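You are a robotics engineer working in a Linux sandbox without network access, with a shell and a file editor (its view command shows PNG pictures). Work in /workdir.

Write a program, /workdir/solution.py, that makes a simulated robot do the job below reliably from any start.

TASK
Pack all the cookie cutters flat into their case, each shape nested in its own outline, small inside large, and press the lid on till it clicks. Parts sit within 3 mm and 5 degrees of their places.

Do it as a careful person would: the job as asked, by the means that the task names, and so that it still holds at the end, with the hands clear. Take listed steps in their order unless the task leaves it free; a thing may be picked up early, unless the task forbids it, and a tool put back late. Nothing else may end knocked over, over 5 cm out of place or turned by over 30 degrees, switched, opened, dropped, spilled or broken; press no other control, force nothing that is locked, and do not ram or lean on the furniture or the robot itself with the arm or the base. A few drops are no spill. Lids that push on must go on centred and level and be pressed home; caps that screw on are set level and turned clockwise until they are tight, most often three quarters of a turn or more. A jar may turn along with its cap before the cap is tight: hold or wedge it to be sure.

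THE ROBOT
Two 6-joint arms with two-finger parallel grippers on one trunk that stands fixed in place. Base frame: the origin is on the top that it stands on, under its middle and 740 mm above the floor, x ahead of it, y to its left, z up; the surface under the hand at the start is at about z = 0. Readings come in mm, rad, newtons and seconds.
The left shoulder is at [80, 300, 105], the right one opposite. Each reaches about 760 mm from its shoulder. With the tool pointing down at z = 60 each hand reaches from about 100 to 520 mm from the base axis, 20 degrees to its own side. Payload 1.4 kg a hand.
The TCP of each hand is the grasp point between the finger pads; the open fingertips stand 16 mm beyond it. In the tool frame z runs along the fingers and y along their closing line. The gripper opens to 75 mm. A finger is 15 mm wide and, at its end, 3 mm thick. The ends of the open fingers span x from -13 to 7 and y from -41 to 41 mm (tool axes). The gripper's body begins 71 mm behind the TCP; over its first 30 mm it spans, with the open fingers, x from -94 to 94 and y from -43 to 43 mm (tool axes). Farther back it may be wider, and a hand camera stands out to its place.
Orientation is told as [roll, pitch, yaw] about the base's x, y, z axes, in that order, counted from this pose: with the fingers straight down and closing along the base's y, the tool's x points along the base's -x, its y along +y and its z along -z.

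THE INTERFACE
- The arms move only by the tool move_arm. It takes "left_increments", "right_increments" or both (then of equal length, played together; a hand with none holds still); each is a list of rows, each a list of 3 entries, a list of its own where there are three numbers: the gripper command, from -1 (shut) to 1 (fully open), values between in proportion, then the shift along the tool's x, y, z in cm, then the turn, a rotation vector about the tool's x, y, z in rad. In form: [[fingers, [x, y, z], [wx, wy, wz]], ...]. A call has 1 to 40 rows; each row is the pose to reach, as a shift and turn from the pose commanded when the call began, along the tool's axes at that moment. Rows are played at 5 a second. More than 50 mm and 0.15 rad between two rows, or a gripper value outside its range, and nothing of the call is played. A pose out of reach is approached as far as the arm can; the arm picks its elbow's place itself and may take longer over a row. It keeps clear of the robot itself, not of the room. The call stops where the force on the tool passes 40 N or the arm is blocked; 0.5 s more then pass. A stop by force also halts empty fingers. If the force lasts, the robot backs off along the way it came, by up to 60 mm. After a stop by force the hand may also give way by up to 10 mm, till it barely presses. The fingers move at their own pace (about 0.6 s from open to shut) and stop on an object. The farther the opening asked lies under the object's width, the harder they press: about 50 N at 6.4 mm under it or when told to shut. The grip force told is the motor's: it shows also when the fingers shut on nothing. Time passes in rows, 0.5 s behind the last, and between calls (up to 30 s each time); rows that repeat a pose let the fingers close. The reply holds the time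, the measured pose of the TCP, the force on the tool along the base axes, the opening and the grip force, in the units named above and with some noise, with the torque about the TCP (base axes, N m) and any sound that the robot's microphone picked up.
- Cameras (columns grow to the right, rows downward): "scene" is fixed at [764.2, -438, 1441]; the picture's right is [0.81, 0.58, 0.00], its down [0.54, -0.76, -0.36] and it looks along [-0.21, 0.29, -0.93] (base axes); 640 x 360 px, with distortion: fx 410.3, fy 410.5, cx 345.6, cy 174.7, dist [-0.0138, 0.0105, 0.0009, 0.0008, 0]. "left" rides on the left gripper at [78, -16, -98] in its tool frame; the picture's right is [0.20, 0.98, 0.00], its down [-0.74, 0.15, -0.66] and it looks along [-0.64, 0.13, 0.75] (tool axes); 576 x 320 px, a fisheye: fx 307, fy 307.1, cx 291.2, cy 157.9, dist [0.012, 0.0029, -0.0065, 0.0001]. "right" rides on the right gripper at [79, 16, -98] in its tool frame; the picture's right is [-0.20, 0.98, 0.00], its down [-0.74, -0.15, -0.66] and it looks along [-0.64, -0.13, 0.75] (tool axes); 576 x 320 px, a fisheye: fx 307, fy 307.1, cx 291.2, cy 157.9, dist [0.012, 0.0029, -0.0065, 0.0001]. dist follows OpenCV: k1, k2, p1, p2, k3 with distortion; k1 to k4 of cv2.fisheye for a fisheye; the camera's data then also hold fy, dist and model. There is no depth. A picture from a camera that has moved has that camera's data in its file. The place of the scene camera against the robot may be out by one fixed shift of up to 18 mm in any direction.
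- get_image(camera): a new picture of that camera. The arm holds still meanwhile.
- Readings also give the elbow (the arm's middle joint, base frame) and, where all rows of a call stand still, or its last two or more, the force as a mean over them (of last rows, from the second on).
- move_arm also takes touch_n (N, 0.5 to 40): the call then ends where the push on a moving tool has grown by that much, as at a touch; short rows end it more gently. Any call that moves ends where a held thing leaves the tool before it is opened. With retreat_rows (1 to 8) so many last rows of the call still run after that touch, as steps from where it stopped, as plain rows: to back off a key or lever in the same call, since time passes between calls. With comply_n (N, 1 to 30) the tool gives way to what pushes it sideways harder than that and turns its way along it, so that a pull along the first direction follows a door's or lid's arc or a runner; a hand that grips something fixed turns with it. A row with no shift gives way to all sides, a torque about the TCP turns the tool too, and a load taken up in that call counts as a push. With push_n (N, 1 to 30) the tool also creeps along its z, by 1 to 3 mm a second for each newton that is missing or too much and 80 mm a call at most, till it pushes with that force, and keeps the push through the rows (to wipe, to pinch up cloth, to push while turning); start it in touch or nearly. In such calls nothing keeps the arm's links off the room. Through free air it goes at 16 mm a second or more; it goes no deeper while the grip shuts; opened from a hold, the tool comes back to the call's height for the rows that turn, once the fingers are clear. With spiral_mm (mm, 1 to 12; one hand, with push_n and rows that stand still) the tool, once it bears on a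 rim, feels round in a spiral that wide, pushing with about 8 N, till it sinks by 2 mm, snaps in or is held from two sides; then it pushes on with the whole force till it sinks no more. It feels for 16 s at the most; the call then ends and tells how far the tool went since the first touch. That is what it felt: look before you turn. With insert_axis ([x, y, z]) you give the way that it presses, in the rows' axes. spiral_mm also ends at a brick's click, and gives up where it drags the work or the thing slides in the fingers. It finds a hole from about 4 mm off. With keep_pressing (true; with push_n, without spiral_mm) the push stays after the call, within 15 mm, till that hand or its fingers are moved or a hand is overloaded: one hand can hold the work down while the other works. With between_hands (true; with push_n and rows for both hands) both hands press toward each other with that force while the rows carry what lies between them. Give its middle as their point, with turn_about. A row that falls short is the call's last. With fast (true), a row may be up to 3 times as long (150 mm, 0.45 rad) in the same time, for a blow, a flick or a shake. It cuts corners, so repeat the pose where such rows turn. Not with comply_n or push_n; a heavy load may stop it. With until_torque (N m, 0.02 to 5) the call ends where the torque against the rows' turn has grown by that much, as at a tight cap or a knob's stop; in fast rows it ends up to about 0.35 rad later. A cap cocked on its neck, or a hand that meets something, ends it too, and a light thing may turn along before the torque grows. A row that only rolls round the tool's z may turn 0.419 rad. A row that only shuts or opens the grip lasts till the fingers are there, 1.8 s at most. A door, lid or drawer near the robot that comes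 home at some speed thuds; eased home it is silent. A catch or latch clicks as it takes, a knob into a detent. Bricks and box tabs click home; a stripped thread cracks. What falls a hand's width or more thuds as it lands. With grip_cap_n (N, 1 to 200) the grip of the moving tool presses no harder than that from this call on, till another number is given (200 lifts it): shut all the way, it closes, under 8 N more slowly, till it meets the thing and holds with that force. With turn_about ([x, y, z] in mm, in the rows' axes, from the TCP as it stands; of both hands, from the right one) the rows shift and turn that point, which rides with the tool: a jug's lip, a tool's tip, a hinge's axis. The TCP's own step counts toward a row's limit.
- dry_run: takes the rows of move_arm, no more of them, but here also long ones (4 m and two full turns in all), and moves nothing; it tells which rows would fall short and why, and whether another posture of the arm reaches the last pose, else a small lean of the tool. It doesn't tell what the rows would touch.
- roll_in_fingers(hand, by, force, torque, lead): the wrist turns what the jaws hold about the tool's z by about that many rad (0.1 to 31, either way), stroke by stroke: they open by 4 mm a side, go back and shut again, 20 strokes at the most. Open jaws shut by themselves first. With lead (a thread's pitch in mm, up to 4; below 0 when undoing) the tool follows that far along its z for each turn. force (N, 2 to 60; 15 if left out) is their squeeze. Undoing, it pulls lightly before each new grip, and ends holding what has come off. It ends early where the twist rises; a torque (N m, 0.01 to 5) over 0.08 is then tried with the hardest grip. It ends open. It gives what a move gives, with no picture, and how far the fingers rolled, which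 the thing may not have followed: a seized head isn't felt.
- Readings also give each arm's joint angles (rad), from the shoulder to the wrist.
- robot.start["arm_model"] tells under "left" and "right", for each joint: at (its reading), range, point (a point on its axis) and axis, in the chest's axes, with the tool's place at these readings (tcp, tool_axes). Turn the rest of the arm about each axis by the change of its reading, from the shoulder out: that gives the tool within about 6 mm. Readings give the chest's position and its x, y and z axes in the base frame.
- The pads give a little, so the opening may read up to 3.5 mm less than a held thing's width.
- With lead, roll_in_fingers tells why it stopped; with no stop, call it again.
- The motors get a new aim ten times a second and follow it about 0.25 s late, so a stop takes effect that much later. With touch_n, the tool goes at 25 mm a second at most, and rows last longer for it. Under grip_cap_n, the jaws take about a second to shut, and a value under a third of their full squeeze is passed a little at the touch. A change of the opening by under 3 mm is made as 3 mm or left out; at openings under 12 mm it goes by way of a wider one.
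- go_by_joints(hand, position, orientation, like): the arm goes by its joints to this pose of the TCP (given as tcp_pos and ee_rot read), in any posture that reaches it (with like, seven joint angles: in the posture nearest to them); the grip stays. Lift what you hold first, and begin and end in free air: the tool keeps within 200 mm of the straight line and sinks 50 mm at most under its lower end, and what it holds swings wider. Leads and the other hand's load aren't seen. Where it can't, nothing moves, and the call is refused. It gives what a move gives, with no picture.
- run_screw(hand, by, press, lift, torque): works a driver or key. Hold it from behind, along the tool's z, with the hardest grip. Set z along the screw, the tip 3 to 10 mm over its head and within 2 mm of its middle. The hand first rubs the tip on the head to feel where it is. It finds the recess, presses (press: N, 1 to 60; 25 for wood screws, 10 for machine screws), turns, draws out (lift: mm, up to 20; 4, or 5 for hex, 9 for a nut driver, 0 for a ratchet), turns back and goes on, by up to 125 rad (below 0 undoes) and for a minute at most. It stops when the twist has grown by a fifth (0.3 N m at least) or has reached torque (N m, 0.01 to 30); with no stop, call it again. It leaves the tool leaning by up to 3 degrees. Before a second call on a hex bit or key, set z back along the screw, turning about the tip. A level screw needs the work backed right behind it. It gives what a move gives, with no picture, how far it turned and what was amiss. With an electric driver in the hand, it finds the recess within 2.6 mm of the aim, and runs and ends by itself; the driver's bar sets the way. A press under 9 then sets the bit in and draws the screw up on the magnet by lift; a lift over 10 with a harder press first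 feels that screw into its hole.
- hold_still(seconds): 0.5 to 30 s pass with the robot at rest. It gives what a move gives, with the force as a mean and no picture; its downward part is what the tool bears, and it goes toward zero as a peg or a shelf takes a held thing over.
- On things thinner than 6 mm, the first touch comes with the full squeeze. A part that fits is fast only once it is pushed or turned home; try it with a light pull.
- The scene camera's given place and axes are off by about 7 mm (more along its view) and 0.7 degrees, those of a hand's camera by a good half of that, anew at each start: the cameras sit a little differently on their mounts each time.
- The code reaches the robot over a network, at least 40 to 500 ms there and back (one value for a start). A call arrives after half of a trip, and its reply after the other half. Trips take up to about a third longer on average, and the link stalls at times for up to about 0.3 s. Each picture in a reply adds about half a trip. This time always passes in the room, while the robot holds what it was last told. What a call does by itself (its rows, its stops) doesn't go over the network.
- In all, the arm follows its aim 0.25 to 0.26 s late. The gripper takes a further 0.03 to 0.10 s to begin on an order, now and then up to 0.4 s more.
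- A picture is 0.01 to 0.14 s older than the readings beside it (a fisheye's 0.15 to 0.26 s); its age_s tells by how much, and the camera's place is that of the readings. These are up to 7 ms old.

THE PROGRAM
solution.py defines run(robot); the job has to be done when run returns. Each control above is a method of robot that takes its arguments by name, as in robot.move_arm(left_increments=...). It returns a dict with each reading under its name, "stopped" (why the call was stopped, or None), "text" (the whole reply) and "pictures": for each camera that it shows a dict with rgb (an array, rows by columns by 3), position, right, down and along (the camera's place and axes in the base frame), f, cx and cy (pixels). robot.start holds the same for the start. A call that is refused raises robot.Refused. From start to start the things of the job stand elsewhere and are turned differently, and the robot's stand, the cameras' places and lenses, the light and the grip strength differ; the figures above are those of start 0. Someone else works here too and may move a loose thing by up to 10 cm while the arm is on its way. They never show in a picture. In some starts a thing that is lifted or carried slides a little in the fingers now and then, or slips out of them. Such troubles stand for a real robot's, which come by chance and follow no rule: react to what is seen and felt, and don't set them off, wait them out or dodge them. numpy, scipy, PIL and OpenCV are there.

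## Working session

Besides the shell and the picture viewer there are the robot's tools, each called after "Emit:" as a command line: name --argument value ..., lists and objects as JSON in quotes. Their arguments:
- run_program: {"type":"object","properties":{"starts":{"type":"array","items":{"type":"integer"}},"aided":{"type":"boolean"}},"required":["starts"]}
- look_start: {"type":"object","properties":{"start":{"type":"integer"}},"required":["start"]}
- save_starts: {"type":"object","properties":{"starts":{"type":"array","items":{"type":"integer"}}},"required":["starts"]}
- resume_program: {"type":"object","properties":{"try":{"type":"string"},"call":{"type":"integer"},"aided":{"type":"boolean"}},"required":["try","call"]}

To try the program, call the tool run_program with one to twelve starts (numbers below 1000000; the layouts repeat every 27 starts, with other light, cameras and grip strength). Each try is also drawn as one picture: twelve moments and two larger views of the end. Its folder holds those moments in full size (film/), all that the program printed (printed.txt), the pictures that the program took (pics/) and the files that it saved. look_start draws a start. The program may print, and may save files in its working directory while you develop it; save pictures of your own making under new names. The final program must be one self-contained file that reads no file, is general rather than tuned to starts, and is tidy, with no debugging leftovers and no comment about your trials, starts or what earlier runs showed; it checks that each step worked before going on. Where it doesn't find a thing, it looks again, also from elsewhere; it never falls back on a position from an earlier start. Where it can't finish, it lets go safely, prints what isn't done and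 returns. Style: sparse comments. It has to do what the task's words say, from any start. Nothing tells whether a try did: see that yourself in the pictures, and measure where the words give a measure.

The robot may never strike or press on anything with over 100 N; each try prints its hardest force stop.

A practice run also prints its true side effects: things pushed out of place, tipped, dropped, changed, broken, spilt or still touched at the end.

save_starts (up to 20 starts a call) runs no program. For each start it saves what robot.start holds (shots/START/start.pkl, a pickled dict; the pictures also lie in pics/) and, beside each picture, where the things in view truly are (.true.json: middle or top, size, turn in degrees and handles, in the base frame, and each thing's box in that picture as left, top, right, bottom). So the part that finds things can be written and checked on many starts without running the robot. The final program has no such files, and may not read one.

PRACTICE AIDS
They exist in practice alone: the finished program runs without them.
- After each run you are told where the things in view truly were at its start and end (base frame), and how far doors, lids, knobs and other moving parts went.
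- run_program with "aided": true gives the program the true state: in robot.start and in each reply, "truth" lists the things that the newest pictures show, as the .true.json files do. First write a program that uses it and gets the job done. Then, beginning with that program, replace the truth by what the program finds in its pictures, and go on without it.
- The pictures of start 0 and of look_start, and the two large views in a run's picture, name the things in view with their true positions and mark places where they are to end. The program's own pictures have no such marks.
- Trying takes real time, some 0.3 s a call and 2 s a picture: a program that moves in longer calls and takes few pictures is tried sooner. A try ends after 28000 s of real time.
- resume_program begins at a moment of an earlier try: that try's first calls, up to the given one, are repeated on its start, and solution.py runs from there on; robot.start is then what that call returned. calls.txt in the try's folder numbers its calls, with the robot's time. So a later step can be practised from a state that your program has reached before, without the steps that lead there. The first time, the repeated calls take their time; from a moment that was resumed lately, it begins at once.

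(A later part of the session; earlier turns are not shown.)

```bash
cd /workdir && cat src/10_head.py src/20_parts.py src/50_arm.py
```

```text
"""Packs nested cookie cutters into their case and presses the lid on.

Lengths are in mm, angles in rad. Poses are 4x4 matrices.
"""
import functools
import itertools

import cv2
import numpy as np
from scipy.spatial.transform import Rotation

PI = np.pi
UP = np.array([0., 0., 1.])


class Trouble(Exception):
    """A step did not work."""


# ---------------------------------------------------------------- geometry

def pose(p=(0, 0, 0), turn=(0, 0, 0)):
    T = np.eye(4)
    T[:3, :3] = cv2.Rodrigues(np.array(turn, float))[0]
    T[:3, 3] = p
    return T


def flat(x, y, yaw=0., z=0.):
    return pose((x, y, z), (0, 0, yaw))


def inv(T):
    out = np.eye(4)
    out[:3, :3] = T[:3, :3].T
    out[:3, 3] = -T[:3, 3] @ T[:3, :3]
    return out


def apply(T, X):
    return np.asarray(X, float) @ T[:3, :3].T + T[:3, 3]


def turn_of(T):
    return Rotation.from_matrix(T[:3, :3]).as_rotvec()


def twist(T):
    return np.r_[T[:3, 3], turn_of(T)]


def yaw_of(T):
    return np.arctan2(T[1, 0] - T[0, 1], T[0, 0] + T[1, 1])


def tilt_of(T):
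    return np.arccos(np.clip(T[2, 2], -1, 1))


def levelled(T, z=0.):
    return flat(T[0, 3], T[1, 3], yaw_of(T), z)


def raised(T, dz):
    return pose((0, 0, dz)) @ T


def gap(A, B):
    """Distance and angle between two poses."""
    d = twist(inv(A) @ B)
    return norm(d[:3]), norm(d[3:])


def blend(A, B, s):
    T = A @ pose(turn=s * turn_of(inv(A) @ B))
    T[:3, 3] = A[:3, 3] + s * (B[:3, 3] - A[:3, 3])
    return T


def wrap(a, period=2 * PI):
    return (a + period / 2) % period - period / 2


def norm(v):
    return np.linalg.norm(v, axis=-1)


def unit(v):
    return v / (norm(v)[..., None] + 1e-12)


def unit_at(angle):
    return np.array([np.cos(angle), np.sin(angle)])


def dot(a, b):
    return (a * b).sum(-1)


def ramp(v, low, high):
    return np.clip((v - low) / (high - low), 0, 1)


def circle(radius, count=24):
    a = np.arange(count) * 2 * PI / count
    return radius * np.c_[np.cos(a), np.sin(a)]


def square(half):
    return half * np.array([[1., 1], [-1, 1], [-1, -1], [1, -1]])


def grown(P, d):
    """A counter-clockwise polygon with its sides moved outward by d."""
    n = unit(np.roll(P, -1, 0) - P)[:, ::-1] * [1, -1]
    m = np.roll(n, 1, 0)
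    return P + d * (n + m) / (1 + dot(n, m))[:, None]


# ---------------------------------------------------------------- the parts

WALL, HEIGHT, NEST_STEP = 2., 22., 3.5
CASE_HALF, CASE_FOOT, CASE_FLOOR, CASE_RIDGE, CASE_RIM = 95.8, 3., 8., 13., 34.6
LID_HALF, LID_TOP, KNOB_RADIUS, KNOB_FOOT, KNOB_TOP = 100., 13.5, 16.2, 34., 42.
COLOURS = ('red', 'yellow', 'blue', 'white')
SIZES = ('large', 'medium', 'small', 'tiny')
POCKETS = {'star': (-45., 45.), 'heart': (45., 45.), 'round': (-45., -45.), 'square': (45., -45.)}
SYMMETRY = {'star': 5, 'heart': 1, 'round': 24, 'square': 4}


def large_outline(shape):
    if shape == 'star':
        return circle(32., 10)[:, ::-1] * [-1, 1] * np.tile([1, .6], 5)[:, None]
    if shape == 'heart':
        a = np.linspace(-PI / 4, 3 * PI / 4, 8)
        lobe = 17.4 * np.c_[np.cos(a), np.sin(a)] + [12.3, 9.75]
        return np.vstack([[0, -27.15], lobe, lobe[-2::-1] * [-1, 1]])
    return circle(30.2) if shape == 'round' else square(25.5)


def outline_of(shape, level):
    return grown(large_outline(shape), -NEST_STEP * level)


def likeness(rgb, colour):
    """How surely pixels are of a colour, from 0 to 1."""
    r, g, b = np.moveaxis(rgb, -1, 0)
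    if colour == 'red':
        return ramp((r - g - .7 * np.abs(g - b)) / (r + 15), .2, .36)
    if colour == 'yellow':
        return ramp((np.minimum(g, .95 * r) - b - 2 * np.maximum(g - r, 0)) / (r + 15), .17, .3)
    if colour == 'blue':
        return ramp((b - (r + g) / 2) / (b + 15), .16, .3)
    return ramp((r + b - 1.9 * g) / (g + 15), -.12, 0) * ramp(g, 70, 130)


HUE = {'red': (1, -.6, -.6), 'yellow': (.5, .5, -1.2), 'blue': (-1.2, 0, 1),
       'white': (.5, 0, .5), 'brown': (-.33, -.33, -.33), 'wood': (0, .7, .3)}


class Body:
    """Upright walls, with sample points on the edges that a picture can show.

    A ring is (outline, wall, foot, top, colour, kind). The top of a 'thin'
    ring shows as one bright band; 'ridge' and 'box' rings show as outlines
    against what lies behind them, a box only on its outside.
    """

    def __init__(self, rings, spacing=2.5):
        rows, walls = [], []

        def along(P):
            e = np.roll(P, -1, 0) - P
            length = norm(e)
            count = np.maximum(1, np.round((length - 1.5) / spacing).astype(int))
            i = np.repeat(np.arange(len(P)), count)
            f = np.concatenate([(np.arange(k) + .5) / k - .5 for k in count])
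            t = unit(e)[i]
            p = P[i] + e[i] / 2 + t * (f * np.maximum(length[i] - 1.5, 0))[:, None]
            return p, t, t[:, ::-1] * [1, -1]

        def add(p, z, tangent, face, other, width=0.):
            zero = np.zeros((len(p), 1))
            vectors = [np.c_[v, zero] if v.ndim == 2 else zero + v for v in (tangent, face, other)]
            rows.append(np.c_[p, zero + z, np.hstack(vectors), zero + width, zero + HUE[colour]])

        for outline, wall, foot, top, colour, kind in rings:
            if kind == 'thin':
                p, t, n = along(grown(outline, -wall / 2))
                add(p, top, t, n, UP, wall)
                self.colour = colour
            for P, side in ((outline, 1), (grown(outline, -wall), -1)):
                walls.append(np.c_[P, np.roll(P, -1, 0) - P, np.tile([foot, top], (len(P), 1))])
                if kind == 'box' and side < 0:
                    continue
                p, t, n = along(P)
                add(p, foot, t, side * n, -UP)
                if kind != 'thin':
                    add(p, top, t, side * n, UP)
                if side > 0:
                    n = unit(np.roll(P, -1, 0) - P)[:, ::-1] * [1, -1]
                    for z in np.arange(foot + 3, top - 3, 3.2):
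                        add(P, z, UP, n, np.roll(n, 1, 0))
        rows = np.vstack(rows)
        self.points, self.tangent, self.face, self.other = np.split(rows[:, :12], 4, axis=1)
        self.width, self.hue = rows[:, 12], rows[:, 13:]
        self.start, self.run, self.span = np.split(np.vstack(walls), 3, axis=1)

    def hides(self, eye, X, beyond):
        """Whether a wall cuts the sight lines from eye to X, up to that share of their length."""
        D, w, e = X - eye, self.start - eye[:2], self.run
        det = np.outer(D[:, 0], e[:, 1]) - np.outer(D[:, 1], e[:, 0]) + 1e-9
        t = (w[:, 0] * e[:, 1] - w[:, 1] * e[:, 0]) / det
        u = (np.outer(D[:, 1], w[:, 0]) - np.outer(D[:, 0], w[:, 1])) / det
        z = eye[2] + t * D[:, 2:]
        return ((u >= 0) & (u <= 1) & (t > 0) & (t < beyond)
                & (z > self.span[:, 0]) & (z < self.span[:, 1])).any(1)

    def visible(self, eye):
        """The samples that show from eye, and the way out of the body across each."""
        V = eye - self.points
        i = np.flatnonzero(((dot(V, self.face) > 0) != (dot(V, self.other) > 0)) | (self.width > 0))
        band, X = self.width[i] > 0, self.points[i]
        out = unit(np.cross(self.tangent[i], V[i]))
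        out *= np.sign(dot(out, self.face[i] + self.other[i] * ~band[:, None]))[:, None]
        ok = np.empty(len(i), bool)
        ok[band] = ~self.hides(eye, X[band], .995)
        ok[~band] = ~self.hides(eye, (X + .7 * out)[~band], 2) & ~self.hides(eye, X[~band], .97)
        return i[ok], out[ok]


@functools.lru_cache(None)
def case_body():
    rings = [(grown(large_outline(shape), 5.1) + at, 3.5, CASE_FLOOR, CASE_RIDGE, 'brown', 'ridge')
             for shape, at in POCKETS.items()]
    return Body(rings + [(square(CASE_HALF), 3., CASE_FOOT, CASE_RIM, 'white', 'box')], 3.5)


class LidBody(Body):
    def hides(self, eye, X, beyond):
        t = (LID_TOP - eye[2]) / (X[:, 2] - eye[2])
        hit = eye + t[:, None] * (X - eye)
        return super().hides(eye, X, beyond) | (t > 0) & (t < min(beyond, .99)) & (np.abs(hit[:, :2]).max(1) < LID_HALF)


@functools.lru_cache(None)
def lid_body():
    return LidBody([(square(LID_HALF), LID_HALF - 1, 0., LID_TOP, 'red', 'box'),
                    (circle(KNOB_RADIUS), KNOB_RADIUS - 1, KNOB_FOOT, KNOB_TOP, 'wood', 'box')], 3.5)


@functools.lru_cache(None)
def cutter_body(shape, level):
    return Body([(outline_of(shape, level), WALL, 0., HEIGHT, COLOURS[level], 'thin')], 2.)


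class Joints:
    """Drives an arm by its joint angles, allowing for the friction and the play of its gears."""

    PLAY = np.array([2.6, 0, 0, 0, 0, 0]) / 1000
    GAIN = np.array([.6, .8, 1.1, .45, .4, .6])
    SCATTER = np.array([2.5, 3., 2.8, 1.2, 1.5, 2.5]) / 1000
    STIFFNESS = np.array([80, 80, 80, 12, 10, 10]) * 1000

    def __init__(self, robot, side):
        self.robot, self.side, self.chain = robot, side, Chain(robot.start, side)
        self.drag = np.array([[4, 14, 9, 9, 8, 8], [4, 19, 19, 9, 8, 8]]) / 1000
        self.stick = np.array([[5, 25, 12, 10, 13, 15], [5, 31, 22, 11, 13, 15]]) / 1000
        self.opening, self.q, self.heard = 75., np.zeros(6), ''
        self.read(robot.start)
        self.aim, self.sure = self.motor, False

    def read(self, reply):
        q = np.array(reply[self.side + '_joint angles'])[[0, 1, 3, 4, 5, 6]] - [0, 0, 0, 0, PI / 2, 0]
        if self.side == 'left':
            q *= [-1, 1, 1, 1, -1, -1]
        weight = np.array([10, 10, 10, 1500, 1500, 1500])
        J = self.chain.jacobian(q) * weight[:, None]
        miss = twist(inv(self.chain.forward(q)) @ read_pose(reply, self.side)) * weight
        self.motor = q + np.linalg.solve(J.T @ J + 2000 ** 2 * np.eye(6), J.T @ miss)
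        self.q = np.clip(self.q, self.motor - self.PLAY, self.motor + self.PLAY)
        self.width = reply[self.side + '_finger_gap']
        self.heard += ' '.join(line for line in reply.get('text', '').splitlines() if 'heard' in line)
        self.reply = reply

    def balls(self, q):
        """Centres and radii of balls that enclose the arm."""
        hand = apply(self.chain.forward(q), [[-35, 0, -95], [0, 0, 0], [80, 0, -105]])
        line = np.vstack([self.chain.base * [1, 1, 0], self.chain.base, self.chain.joints(q), hand])
        line = np.c_[line, (35, 40, 42, 40, 45, 60, 40, 30)]
        return (line[:-1] + np.linspace(0, 1, 7)[:, None, None] * np.diff(line, axis=0)).reshape(-1, 4)

    def anchor(self):
        """Makes the commanded pose known again, by an absolute order to stay in place."""
        q = np.clip(self.motor, self.chain.low + [.03, .03, .05, .03, .03, .03], self.chain.high - .03)
        T = self.chain.forward(q)
        angles = Rotation.from_matrix((T @ DOWN)[:3, :3]).as_euler('xyz')
        try:
            self.read(self.robot.go_by_joints(hand=self.side, position=T[:3, 3].tolist(), orientation=angles.tolist()))
            self.aim, self.sure = q, True
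        except self.robot.Refused as e:
            log('anchor refused', e)  #D
            pass

    def rows(self, path):
        back, rows, turn = inv(self.chain.forward(self.aim)), [], np.zeros(3)
        for q in path:
            d = twist(back @ self.chain.forward(q))
            turn = min(d[3:], d[3:] - 2 * PI * unit(d[3:]), key=lambda w: norm(w - turn))
            rows.append([self.opening / 37.5 - 1, (d[:3] / 10).tolist(), turn.tolist()])
        return {self.side + '_increments': rows}

    def objection(self, path):
        """What the robot has against a path: None, or 'way', or 'end' if its last pose is at fault."""
        text = self.robot.dry_run(**self.rows(path[::-(len(path) // 38 + 1)][::-1]))['text']
        log('dry', text[:200], quiet=True) if 'short' in text else 0  #D
        return None if 'short' not in text else 'end' if 'no clear posture' in text else 'way'

    def play(self, path, **options):
        """Plays joint angles as rows and tells whether they ran to their end."""
        for k in range(0, len(path), 24):
            part = np.clip(path[k:k + 24], self.chain.low + .002, self.chain.high - .002)
            self.read(self.robot.move_arm(**self.rows(part), **options))
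            self.aim = part[-1]
            if self.reply['stopped'] or 'out of reach' in self.reply['text'] or 'short' in self.reply['text']:
                log('STOP', self.reply['text'].split('_elbow')[-1].replace('\n', ' ')[:400])  #D
                self.aim, self.sure = self.motor, False
                return False
        return True

    def grip(self, opening, **options):
        self.opening = min(opening, 75.)
        self.play([self.aim], **options)

    def spaced(self, path, step, careful=True):
        """The path after its first point, cut into rows of at most step mm."""
        fine = [a + (b - a) * k / 4 for a, b in zip(path, path[1:]) for k in range(4)] + path[-1:]
        poses = [self.chain.forward(q) for q in fine]
        sizes = [max(np.multiply(gap(A, B), (1, 330))) for A, B in zip(poses, poses[1:])]
        # Quick moves of a stretched arm read as a large force.
        sizes = np.maximum(sizes, [np.abs(b - a)[1:3].max() * 300 / max(a[2] - FOREARM_BEND, .15) * careful
                                   for a, b in zip(fine, fine[1:])])
        length = np.r_[0, np.cumsum(sizes) + 1e-6 * np.arange(1, len(fine))]
        marks = np.linspace(0, length[-1], int(length[-1] / step) + 2)[1:]
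        return list(np.array([np.interp(marks, length, column) for column in np.array(fine).T]).T)

    def follow(self, path, step=38., free=True, **options):
        """Runs through joint angles, leading each joint by its friction, which it learns in free air."""
        link, way, legs, joint = self.q, np.zeros(6), [[self.aim]], np.arange(6)
        for q in path:
            change = q - link
            if (change * way < -.002)[1:3].any():  # a heavy joint has to arrive before it turns back
                legs.append(legs[-1][-1:])
            way = np.where(np.abs(change) > .002, np.sign(change), way)
            link = np.where(np.abs(change) > .002, q, link)
            legs[-1].append(q + way * (self.drag[(way < 0).astype(int), joint] + self.PLAY))
        self.q = self.q - 10 * way
        done = self.play([q for leg in legs for q in self.spaced(leg, step) + leg[-1:] * 2], **options)
        log('follow', (self.q - path[-1]) * 1000, way.astype(int), quiet=True)  #D
        if done and free:
            short = (path[-1] - self.q) * way * (np.abs(change) > .008)
            self.drag[(way < 0).astype(int), joint] += np.clip(.3 * short, -.003, .003)
        return done

    def pressed(self, q, force):
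        """The order that makes the tool bear down with that force where it rests at q."""
        return q - force * self.chain.jacobian(q)[:3].T @ self.chain.forward(q)[2, :3] / self.STIFFNESS

    def nudge(self, change):
        """Shifts joints by small angles with one pulse just past their static friction."""
        before, sign, way, joint = self.motor, np.sign(change), (change < 0).astype(int), np.arange(6)
        turn = np.where(change != 0, self.q + change + sign * self.PLAY - before, 0)
        push = sign * self.stick[way, joint] + turn / self.GAIN
        done = self.play(self.spaced([self.aim, before + push], 46., False) + [before + turn] * 2)
        short = (before + turn - self.motor) * sign
        log('nudge', turn * 1000, (self.motor - before) * 1000, self.stick[way, joint] * abs(sign) * 1000, quiet=True)  #D
        self.stick[way, joint] = np.clip(self.stick[way, joint] + np.clip(.6 * short / self.GAIN, -.006, .005), 0, .06)
        return done

    def best_nudge(self, J, miss):
        """The joint shifts that best undo a weighted miss, given that each shift scatters."""
        best, least, size = np.zeros(6), dot(miss, miss), dot(J.T, J.T)
        for used in itertools.product((False, True), repeat=6):
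            used = np.array(used)
            if used.any():
                A, change = J[:, used], np.zeros(6)
                change[used] = np.linalg.solve(A.T @ A + np.diag(.012 * size[used] + 1), A.T @ miss)
                cost = norm(J @ change - miss) ** 2 + dot(size, used * self.SCATTER ** 2 + .012 * change ** 2)
                if cost < least:
                    best, least = change, cost
        return best


FINGER = np.array([[16, -7.1, 5.5, 2.1], [-15.2, -30, 8, 6.2], [-49.8, -47, 8.3, 20.5], [-63.7, -64, 9.7, 24]])


def finger_solids(side, width):
    """A finger as three wedges, in the tool's frame."""
    cuts = np.array([[[x, side * (width / 2 + .8 + y), z] for x in (back, front) for y in (0, thick)]
                     for z, back, front, thick in FINGER])
    return np.concatenate([cuts[:-1], cuts[1:]], axis=1)


class Arm(Joints):
    """An arm that learns from its camera how its true pose differs from the readings.

    The state of the Kalman filter: joint offsets (6), sag under load (3), the
    camera's seat (6), and x, y, yaw of the case (3) and of one other thing (3).
    """

    SLOT = {'case': slice(15, 18), 'thing': slice(18, 21)}

    def __init__(self, robot, side):
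        super().__init__(robot, side)
        self.state = np.r_[np.zeros(6), .018, -.03, .03, np.zeros(12)]
        self.cover = np.diag(np.r_[.02, [.04] * 5, .012, .025, .03, [4.] * 3, [.007] * 3, [1e3] * 6] ** 2)
        self.seat, self.seated = pose((79, 16 if side == 'right' else -16, -98)), False
        self.last_look, self.tips_seen = self.q, False

    def offsets(self, q, state):
        elbow, wrist, hand = norm((self.chain.joints(q) - self.chain.base)[:, :2]) * np.r_[np.sign(q[1] + .08), 1, 1]
        hand += 55 * np.sin(q[1] + q[2] + q[3])
        load = [(hand + .8 * wrist + 1.2 * elbow) / 1000 - .6, (hand + .8 * wrist - 1.8 * elbow) / 1000 - .35,
                (hand - wrist) / 1000]
        return state[:6] + np.r_[0, state[6:9] * load, 0, 0]

    def tool(self, q=None, state=None):
        q, state = self.q if q is None else q, self.state if state is None else state
        return self.chain.forward(q + self.offsets(q, state))

    def mount(self, state=None):
        state = self.state if state is None else state
        return pose(state[9:12], state[12:15]) @ self.seat

    def camera(self):
        return self.tool() @ self.mount()

    def angles(self, T):
        """The readings at which the tool truly has pose T."""
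        q = self.chain.inverse(T)
        return q - self.offsets(q - self.state[:6], self.state)

    def margin(self, T):
        """How far the joints stay from their ends at pose T, both truly and as they read."""
        return min(self.chain.margin(self.angles(T)), (self.chain.inverse(T)[2] - FOREARM_BEND - .1) / 2)

    def loosen(self):
        """Allows for a change of the joints' offsets, as under a new load."""
        self.cover[:6, :6] += np.diag([.002, .008, .008, .012, .008, .008]) ** 2

    def look(self):
        """A picture of the hand's camera, with the gripper marked as blocking it."""
        view = View(self.robot.get_image(camera=self.side)['pictures'][self.side])
        if not self.seated:
            self.seat, self.seated = inv(read_pose(self.reply, self.side)) @ view.told, True
        solids = np.vstack([finger_solids(side, self.width) for side in (-1, 1)])
        mask = view.paint(apply(inv(self.mount()), solids))
        mask[PALM_ROW + 3:, 100:480] = 1
        view.blocked = cv2.dilate(mask, np.ones((7, 7), np.uint8)).astype(np.float32)
        view.mount, view.slot = self.mount(), (self.width / 2 + 2) * (self.width > 28)
        moved = np.abs(self.q - self.last_look).sum()
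        self.cover[:6, :6] += np.eye(6) * .002 ** 2 * moved
        self.last_look = self.q
        return view

    def correct(self, predict, noise, gate):
        """One iterated Kalman step; predict gives the miss for a state."""
        state = self.state
        for _ in range(3):
            miss = predict(state)
            J = np.array([predict(state + 1e-5 * e) - miss for e in np.eye(len(state))]).T / 1e-5
            S = J @ self.cover @ J.T + noise(J)
            miss = miss + J @ (self.state - state)
            K = np.linalg.solve(S, J @ self.cover).T
            state = self.state - K @ miss
        if miss @ np.linalg.solve(S, miss) > gate ** 2:
            return False
        self.state, self.cover = state, self.cover - K @ S @ K.T
        return True

    def find_fingertips(self, view):
        """Learns the camera's seat from where the fingertips show."""
        tips, seen = [], []
        for side in (-1, 1):
            solids = finger_solids(side, self.width)
            tips.append(solids[0, :4].mean(0))
            tip = view.pixel(apply(inv(self.mount()), tips[-1]))
            u, v = (tip - [20, 16]).astype(int)
            shape = view.paint(apply(inv(self.mount()), solids), (u, v), (40, 44), 8).astype(np.float32)
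            shape = cv2.GaussianBlur(cv2.resize(shape, (40, 44), interpolation=cv2.INTER_AREA), (0, 0), .8)
            window = view.rgb[v - 22:v + 66, u - 22:u + 62].max(2)
            score = cv2.matchTemplate(-np.minimum(window, np.percentile(window, 45)), shape, cv2.TM_CCOEFF_NORMED)
            _, best, _, at = cv2.minMaxLoc(cv2.resize(score, None, fx=10, fy=10, interpolation=cv2.INTER_CUBIC))
            if best < .95:
                return False
            seen.append(tip + (np.array(at) + .5) / 10 - 22.5)
        return self.correct(lambda state: (view.pixel(apply(inv(self.mount(state)), tips)) - seen).ravel(),
                            lambda J: np.eye(4) * .6 ** 2, 5)

    def place_of(self, slot, state=None):
        return flat(*(self.state if state is None else state)[self.SLOT[slot]])

    def learn(self, slot, fit, fresh=False):
        """Takes in the sight of a thing that stands flat on the table, and tells where it is."""
        def miss(state):
            return twist(inv(fit.place) @ inv(self.tool(self.q, state) @ self.mount(state)) @ self.place_of(slot, state))

        def noise(J):
            play = J[:, :6] * np.array([3, 1, 1, 1.5, 2, 2]) / 1000
            floor = np.array([.3, .3, .6, .006, .006, .004]) ** 2
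            return 3 * np.linalg.inv(fit.information) + np.diag(floor) + play @ play.T

        if fresh or not self.correct(miss, noise, 6):
            T, part = self.camera() @ fit.place, self.SLOT[slot]
            self.state[part] = T[0, 3], T[1, 3], yaw_of(T)
            self.cover[part] = self.cover[:, part] = 0
            self.cover[part, part] = np.diag([100., 100., .3]) ** 2
            self.correct(miss, noise, 6)
        return self.place_of(slot)

    def miss(self, point, goal, q=None):
        """How a frame that rides on the tool lies off a goal, along and about the goal's axes."""
        return twist(inv(goal) @ self.tool(q) @ point)

    def edge_toward(self, point, goal, tolerance, stride=7.):
        """One nudge toward the goal, by at most stride along its z. False if there is nothing to gain."""
        now = self.miss(point, goal)
        J = np.array([self.miss(point, goal, self.q + 1e-5 * e) - now for e in np.eye(6)]).T / 1e-5
        now[2] = np.clip(now[2], -stride, stride)
        change = self.best_nudge(J / np.c_[tolerance], -now / tolerance)
        if change.any() and not self.nudge(change * min(1, .04 / np.abs(change).max())):
            raise Trouble('the arm was stopped')
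        return change.any()

    def trim(self, point, goal, tolerance, tries=4):
        """Nudges on till the readings have the frame within the tolerance of the goal."""
        for _ in range(tries):
            if norm(self.miss(point, goal) / tolerance) < 1 or not self.edge_toward(point, goal, tolerance):
                break
```

```bash
cd /workdir && cat src/70_hand.py
```

```text
# ---------------------------------------------------------------- seeing and handling

ROUGH = (8, 8, 6, 4, 3, 2, 2)


class Worker:
    """One arm at work, with what it knows of the table. The other arm stays folded."""

    def __init__(self, robot):
        self.robot, self.table = robot, Table()
        self.arm, self.idle = Arm(robot, 'left'), Arm(robot, 'right')
        self.main = self.plan = self.goal = self.held = self.sight = None
        self.held_width = self.attempts = 0

    @property
    def grasp(self):
        """The held thing in the tool's frame; sight has it in the camera's."""
        return self.arm.mount() @ self.sight

    def survey(self, picture=None):
        picture = picture or self.robot.get_image(camera='scene')['pictures']['scene']
        balls = np.vstack([POLE] + [arm.balls(arm.q) for arm in (self.arm, self.idle)])
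        self.table.update(TopView(View(picture), balls))
        if isinstance(self.held, Lid):
            self.table.lid = None
        log('survey', ' '.join(f'{c.level}{(c.shape or "")[:2]}' for c in self.table.loose), self.table.shift())  #D

    def fold(self, arm, radius):
        arm.anchor()
        goal = hand_pose(*arm.chain.base[:2] + (radius, 0), 100, 0, 0)
        if not arm.follow([arm.angles(blend(arm.tool(), goal, s)) for s in np.linspace(0, 1, 6)[1:]]):
            print(f'The {arm.side} arm did not fold all the way.')

    def prepare(self):
        """Folds both arms out of the view, chooses the one nearer to the case and calibrates it there."""
        table = self.table
        if self.main is None:
            self.survey(self.robot.start['pictures']['scene'])
            for radius in (210, 170):
                for arm in (self.arm, self.idle):
                    self.fold(arm, radius)
                self.survey()
                if table.case is not None:
                    break
            else:
                raise Trouble('the case was not found')
            self.arm, self.idle = sorted((self.arm, self.idle), key=lambda arm: norm(arm.chain.base - table.case[:3, 3]))
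            self.main = self.arm
            self.fold(self.idle, 175)
        told = table.case[:2, 3]
        self.calibrate()
        if norm(table.case[:2, 3] - told) < 45:
            table.shifts.append(table.case[:2, 3] - told)
        for place in [cutter.place for cutter in table.loose] + [table.lid] * (table.lid is not None):
            place[:2, 3] += table.shift()
        self.survey()

    def calibrate(self):
        """Looks at the case from three sides, which tells how the arm's readings are off."""
        self.plan = Planner(self.arm, self.idle, self.table)
        self.find_case(fresh=True)
        for roll in (1.3, -1.3):
            if self.go_to_first(self.plan.viewpoints(apply(self.table.case, (0, 0, CASE_FLOOR)), [roll], [85, 110])):
                self.see_case(self.look(), wide=True)

    def change_arms(self):
        if not self.go_to_first([hand_pose(*self.arm.chain.base[:2] + (radius, 0), 100, 0, 0) for radius in (175, 210)]):
            raise Trouble('the arm could not be folded')
        self.arm, self.idle = self.idle, self.arm
        for cutter in self.table.loose:
            cutter.shape = None
        self.calibrate()

    def nearer_to_idle(self, thing):
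        at = thing.place[:2, 3]
        return self.arm is self.main and norm(at - self.idle.chain.base[:2]) < norm(at - self.arm.chain.base[:2])

    def move(self, path, **options):
        if not self.arm.follow(path, **options):
            raise Trouble('the arm was stopped')

    def climb(self):
        path = self.plan.climb(self.arm.q)[1:]
        if path:
            self.move(path, step=18)
        if not self.arm.sure:
            self.arm.anchor()

    def way_to(self, q, onward=()):
        """A clear way to the joint angles that the robot has agreed to, or None."""
        if not self.arm.sure:
            self.climb()
        self.goal = self.arm.tool(([q] + list(onward))[-1])
        for path in itertools.islice(self.plan.routes(self.arm.q, q), 12):
            objection = self.arm.objection(path + list(onward))
            if objection != 'way':
                return None if objection else path
        return None

    def go_to_first(self, poses):
        for T in poses[:16]:
            path = self.way_to(self.arm.angles(T))
            if path:
                self.move(path)
                return True
        return False

    def go_and_look(self, target, attempt, **options):
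        """Takes a picture of a point, from a different side at each attempt."""
        rolls = [(0, .8, -.8, 1.6, -1.6), (.8, 1.6), (-.8, -1.6), (0,)][attempt % 4]
        if self.held is None:
            self.arm.opening = 75.
        if not (self.go_to_first(self.plan.viewpoints(target, rolls, **options))
                or self.go_to_first(self.plan.viewpoints(target))):
            log('no viewpoint', target)  #D
        return self.look()

    def stand_back(self, attempt):
        """Takes a scene picture with the arm out of the way, to one side or the other."""
        swings = np.array([-1.2, .7, -.5, 0])[[attempt % 2, 2, 3]] * np.sign(-self.arm.chain.base[1])
        self.go_to_first([hand_pose(*self.arm.chain.base[:2] + 200 * unit_at(swing), 110, swing, 0) for swing in swings])
        self.survey()

    def look(self):
        arm, view = self.arm, self.arm.look()
        if not arm.tips_seen and self.held is None and arm.width > 45:
            arm.tips_seen = arm.find_fingertips(view)
            log('tips', arm.tips_seen, arm.state[9:12])  #D
        return view

    def contents(self, case):
        return [(cutter.body, case @ cutter.place) for nest in self.table.nests.values() for cutter in nest[-1:]]

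    def load_in_view(self):
        return [] if self.held is None else [(self.held.body, self.sight)]

    def see_case(self, view, wide=False, fresh=False):
        """The case in the camera's frame, or None."""
        body, start = case_body(), inv(self.arm.camera()) @ self.table.case

        def fit_from(T, reach):
            T = view.slide(body, T, reach, self.load_in_view() + self.contents(T)) if reach else T
            return view.fit(body, T, (15, 15, 15, .08, .08, .1), ROUGH, self.load_in_view() + self.contents(T))

        fit = fit_from(start, 0)
        if fresh or not fit.good(.62, 60):
            turns = np.arange(4) * PI / 2 if wide and not any(self.table.nests.values()) else [0]
            fits = [fit_from(start @ flat(0, 0, turn + more), 80 if wide else 40)
                    for turn in turns for more in ((0, .14, -.14) if wide else [0])]
            fit = max(fits + [fit], key=lambda f: f.share * (f.count > 50))
        log('case', fit.share, fit.count, twist(inv(start) @ fit.place) * [1, 1, 1, 1e3, 1e3, 1e3], quiet=True)  #D
        if not fit.good(.5, 50):
            return None
        self.table.case, self.table.trust['case'] = self.arm.learn('case', fit, fresh), .68
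        return fit.place

    def find_case(self, fresh=False):
        for attempt in range(5):
            view = self.go_and_look(apply(self.table.case, (0, 0, CASE_FLOOR)), attempt, heights=(110, 150))
            if self.see_case(view, True, fresh) is not None:
                return
            self.table.trust['case'] = .35
            self.stand_back(attempt)
        raise Trouble('the case was not found')

    def match_cutter(self, view, level, near, radius, foot):
        """The best fit and the shape of a cutter of that size that lies on the table or, with a foot over 0, on a thing."""
        table, camera = self.table, self.arm.camera()
        case = inv(camera) @ table.case
        others = self.contents(case) + [(case_body(), case)] if foot else []
        packed = [apply(table.case, c.place[:3, 3])[:2] for nest in table.nests.values() for c in nest if c.level == level]

        def covers(xy):
            if not foot:
                return table.covers(xy, 6)
            return sum((norm(xy - at) < 34 - NEST_STEP * level for at in packed), ~table.covers(xy, 45)) > 0

        def best(starts, spread):
            fits = [(view.fit(cutter_body(shape, level), inv(camera) @ T, spread, others=others), shape) for shape, T in starts]
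            return max(fits, key=lambda f: f[0].share * (f[0].count > 30), default=(Fit(None, 0, 0, None), None))

        guesses = view.guess_cutters(camera, level, table.missing(level), near, radius, foot, covers)
        fit, shape = best(guesses[:6], (8, 8, 5, .04, .04, .2))
        if guesses and not fit.good(.72):
            tilts = [pose(HEIGHT * UP + z * UP, np.r_[turn, 0]) @ pose(-HEIGHT * UP)
                     for z in (5, 18) for turn in np.vstack([[0, 0], circle(.33, 6)])]
            fit, shape = best([(shape, T @ tilt) for shape, T in guesses[:3] for tilt in tilts], (10, 10, 10, .2, .2, .2))
        log('spot', level, near, foot, shape, fit.share, fit.count)  #D
        return fit, shape

    def spot_cutter(self, view, level, near, radius):
        """The cutter of that size that shows around a point, or None. The table takes note of it."""
        table = self.table
        for foot in (0., CASE_RIDGE)[:1 + table.covers(near, radius)]:
            fit, shape = self.match_cutter(view, level, near, radius, foot)
            if fit.good(.72):
                break
        else:
            return None
        cutter = Cutter(level, None, shape)
        self.note(cutter, fit, fresh=True)
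        for old in [c for c in table.loose if c.level == level]:
            if old.shape == shape or norm((old.place - cutter.place)[:2, 3]) < 32:
                table.loose.remove(old)
                if not old.shape and not foot:
                    table.shifts.append(table.shift() + (cutter.place - old.place)[:2, 3])
        table.loose.append(cutter)
        return cutter

    def note(self, cutter, fit, fresh=False):
        place = self.arm.camera() @ fit.place
        if abs(place[2, 3]) < 5 + 10 * fresh and tilt_of(place) < .08 and not self.table.covers(place[:2, 3]):
            self.arm.learn('thing', fit, fresh)
            place = self.arm.camera() @ fit.place
        cutter.place = levelled(place, place[2, 3]) if tilt_of(place) < .06 else place

    def see_again(self, cutter):
        view, back = self.look(), inv(self.arm.camera())
        others = self.contents(back @ self.table.case) + [(case_body(), back @ self.table.case)]
        for slide in (False, True):
            start = view.slide(cutter.body, back @ cutter.place, 30) if slide else back @ cutter.place
            fit = view.fit(cutter.body, start, (8, 8, 6, .04, .04, .1), ROUGH, others)
            log('again', fit.share, fit.count, twist(inv(back @ cutter.place) @ fit.place) * [1, 1, 1, 1e3, 1e3, 1e3], quiet=True)  #D
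            if fit.good(.62 if slide else .7):
                return self.note(cutter, fit)
        trouble, cutter.shape = Trouble(f'the {cutter} is not where it was'), None
        raise trouble

    def see_held(self, view, case=None, known=True):
        """Measures how the thing sits in the fingers. A faint picture does not overrule a known pose."""
        body, start = self.held.body, self.sight
        others = [] if case is None else self.contents(case) + [(case_body(), case)]
        fit = view.fit(body, start, (4, 4, 4, .08, .08, .1), ROUGH, others)
        if not fit.good(.78):
            pad = inv(self.arm.mount()) @ PAD
            starts = [view.slide(body, pad @ pose(turn=(0, turn, 0)) @ inv(pad) @ start, 30)
                      for turn in (0, .2, -.2, .4, -.4)]
            fit = max([view.fit(body, T, (8, 8, 8, .2, .2, .2), ROUGH, others) for T in starts] + [fit],
                      key=lambda f: f.share * (f.count > 30))
            steady = view.fit(body, start, (.1, .1, .1, .002, .002, .002), (2, 2), others)
            log('steady', steady.share, fit.share, quiet=True)  #D
            if known and steady.share > max(fit.share - .17, .3):
                return
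        log('held', fit.share, fit.count, twist(inv(start) @ fit.place) * [1, 1, 1, 1e3, 1e3, 1e3], quiet=True)  #D
        if not fit.good(.55):
            raise Trouble(f'the {self.held} does not show in the fingers')
        self.sight = fit.place

    def holds(self):
        """Whether the thing is still in the fingers."""
        if self.held_width > 20 and self.arm.width < 8:
            return False
        try:
            self.see_held(self.look())
        except Trouble:
            return self.arm.width > 8
        return True

    def reach(self, thing, grips, see):
        """Sets the open fingers about a thing, by the first grip that has a clear way; see measures its place anew."""
        arm, plan = self.arm, self.plan
        for grip in grips:
            goal = arm.angles(thing.place @ inv(grip.open) @ grip.back)
            path = self.way_to(plan.lifted(goal, 34), [goal])
            if path:
                break
        else:
            return None
        log('pick', str(thing), thing.place[:3, 3], 'cost', grip.cost, 'q', goal * 1000)  #D
        arm.opening = grip.opening
        self.move(path)
        see(thing)
        goal = arm.angles(thing.place @ inv(grip.open) @ grip.back)
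        if arm.chain.margin(goal) < .018 or norm((arm.tool() - arm.tool(goal))[:2, 3]) > 30:
            raise Trouble(f'the {thing} is not where it was')
        if norm((arm.tool() - arm.tool(goal))[:2, 3]) > 8:
            self.move([plan.lifted(goal, 34)], step=12)
        self.move([plan.lifted(goal, rise) for rise in (28, 19, 10, 0)], step=12)
        see(thing)
        tolerance = np.array([2, 2, 1.2, .05, .05, 1 if thing.shape in ('round', 'lid') else .06])
        if grip.back[2, 3]:
            arm.trim(inv(grip.back) @ grip.open, thing.place, tolerance * [3, 1.5, 2, 2, 2, 2], 2)
            self.glide(thing.place @ inv(grip.open), -grip.back[2, 3])
        log('at grasp', arm.miss(grip.open, thing.place) * [1, 1, 1, 1e3, 1e3, 1e3])  #D
        arm.trim(grip.open, thing.place, tolerance * grip.slack)
        log('at grasp', arm.miss(grip.open, thing.place) * [1, 1, 1, 1e3, 1e3, 1e3])  #D
        if norm(arm.miss(grip.open, thing.place) / tolerance) > 2 + grip.slack:
            self.back_off(grip)
            raise Trouble(f'the fingers did not get down beside the {thing}')
        return grip

    def glide(self, goal, length):
        """Goes the last stretch along the fingers in steps, each making up for the miss of the one before."""
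        arm, lead = self.arm, np.zeros(3)
        for left in np.linspace(length - 9, 0, int(length / 7)):
            stop = goal @ pose((0, 0, -left))
            self.move([arm.angles(pose(lead) @ stop)], step=6, free=False)
            lead += (stop - arm.tool())[:3, 3]
            log('glide', (stop - arm.tool())[:3, 3], arm.q[2])  #D
            lead -= stop[:3, 2] * (lead @ stop[:3, 2]) / 2

    def back_off(self, grip):
        arm = self.arm
        arm.grip(grip.opening)
        if grip.back[2, 3]:
            self.move([arm.angles(arm.tool() @ grip.back)], step=6, free=False)

    def shut(self, thing, grip, force):
        self.arm.grip(0, grip_cap_n=force)
        log('take', str(thing), grip.width, self.arm.width)  #D
        if not max(grip.width - 7, grip.width / 2 - 1.5) < self.arm.width < grip.width + 5:
            self.back_off(grip)
            raise Trouble(f'the fingers missed the {thing}')

    def pick(self, thing, grips, see):
        """Takes a thing, lifts it and looks how it sits. False if there is no way to it."""
        arm, grip = self.arm, self.reach(thing, grips, see)
        if grip is None:
            return False
        self.shut(thing, grip, 200. if thing.shape == 'lid' else 18.)
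        self.held, self.sight, self.held_width, self.attempts = thing, inv(arm.mount()) @ grip.shut, arm.width, 0
        self.plan.carry(grip.shut, thing.outline)
        self.table.remove(thing)
        self.climb()
        self.see_held(self.look(), known=False)
        self.plan.carry(self.grasp, thing.outline)
        return True

    def let_go(self, rise=34.):
        arm, self.held = self.arm, None
        self.plan.carry()
        arm.grip(arm.width + 14)
        self.move([self.plan.lifted(arm.q, rise * s) for s in (.3, .6, 1)], step=12)

    def free_places(self, radius):
        """Spots of bare table in easy reach, with room for a thing of that radius."""
        table, base = self.table, self.main.chain.base[:2]
        xy = base + np.vstack([circle(r, int(r / 6)) for r in range(240, 580, 35)])
        inner = morph(table.top.top, cv2.MORPH_ERODE, 2 * radius + 40)
        xy = xy[inner[cell(xy - table.shift())] & (norm(xy) > radius + 110) & (xy[:, 0] > base[0])
                & (norm(xy - self.arm.chain.base[:2]) < 580) & (norm(xy - self.idle.tool()[:2, 3]) > radius + 130)]
        room = table.room(np.c_[xy, np.zeros(len(xy))], ['table']) - radius
        return xy[room > 18], room[room > 18]

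    def set_aside(self, handy):
        """Stands the held thing on a free spot, if possible in a pose that is handy for the next grip."""
        arm, plan, thing = self.arm, self.plan, self.held
        now, options = arm.tool() @ self.grasp, []
        xy, room = self.free_places(thing.radius)
        costs = 40 / room + norm(xy - now[:2, 3]) / 200 + np.abs(norm(xy - self.main.chain.base[:2]) - 380) / 100
        for k in np.argsort(costs)[:24]:
            for yaw in np.arange(12) * PI / 6:
                place = flat(*xy[k], yaw)
                options.append((costs[k] + plan.rate(place @ inv(self.grasp), arm.width + 14), place))
        places = [place for cost, place in sorted(options, key=lambda o: o[0]) if cost < np.inf]
        plan.carry()
        best = list(itertools.islice(filter(handy, places[:24]), 1))
        plan.carry(self.grasp, thing.outline)
        for place in best + places[:12]:
            path = self.way_to(plan.lifted(arm.angles(place @ inv(self.grasp)), 36))
            if path:
                break
        else:
            raise Trouble(f'there is no free spot for the {thing}')
        log('aside', place[:2, 3], len(best))  #D
        self.move(path)
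        if not self.holds():
            raise Trouble(f'the {thing} has slipped out')
        goal = arm.angles(place @ inv(self.grasp))
        self.move([plan.lifted(goal, rise) for rise in (20, 10, 0)], step=10, free=False)
        log('put down', arm.miss(self.grasp, place) * [1, 1, 1, 1e3, 1e3, 1e3])  #D
        self.table.add(thing, levelled(arm.tool() @ self.grasp))
        self.let_go()

    def recover(self):
        """Gets back to a known state after a trouble."""
        arm, table, thing = self.arm, self.table, self.held
        if self.plan is None:
            return
        self.plan.shunned += [] if self.goal is None else [self.goal]
        if thing is not None:
            arm.grip(0)
            if not self.holds():
                print(f'The {thing} has slipped out of the fingers.')
                table.add(thing if thing.shape == 'lid' else Cutter(thing.level, None), levelled(arm.tool() @ self.grasp))
                self.held = None
                self.plan.carry()
        self.climb()
        self.survey()

    def persist(self, step, tries):
        """Repeats a step that went wrong."""
        for attempt in range(tries):
            try:
                if attempt:
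                    self.recover()
                return step()
            except (Trouble, self.robot.Refused) as trouble:
                log('TROUBLE', trouble)  #D
                if attempt == tries - 1:
                    raise Trouble(trouble)
                print(f'Trying again: {trouble}.')

    def let_go_safely(self):
        try:
            self.persist(lambda: self.held is None or self.set_aside(lambda place: True), 3)
        except Trouble:
            height = (self.arm.tool() @ self.grasp)[2, 3]
            self.arm.follow([self.plan.lifted(self.arm.q, -height * s) for s in (.3, .6, 1)], step=8, free=False)
            self.arm.grip(75)
            self.held = None
        if self.plan is not None:
            self.arm.follow(self.plan.climb(self.arm.q), step=18)
```

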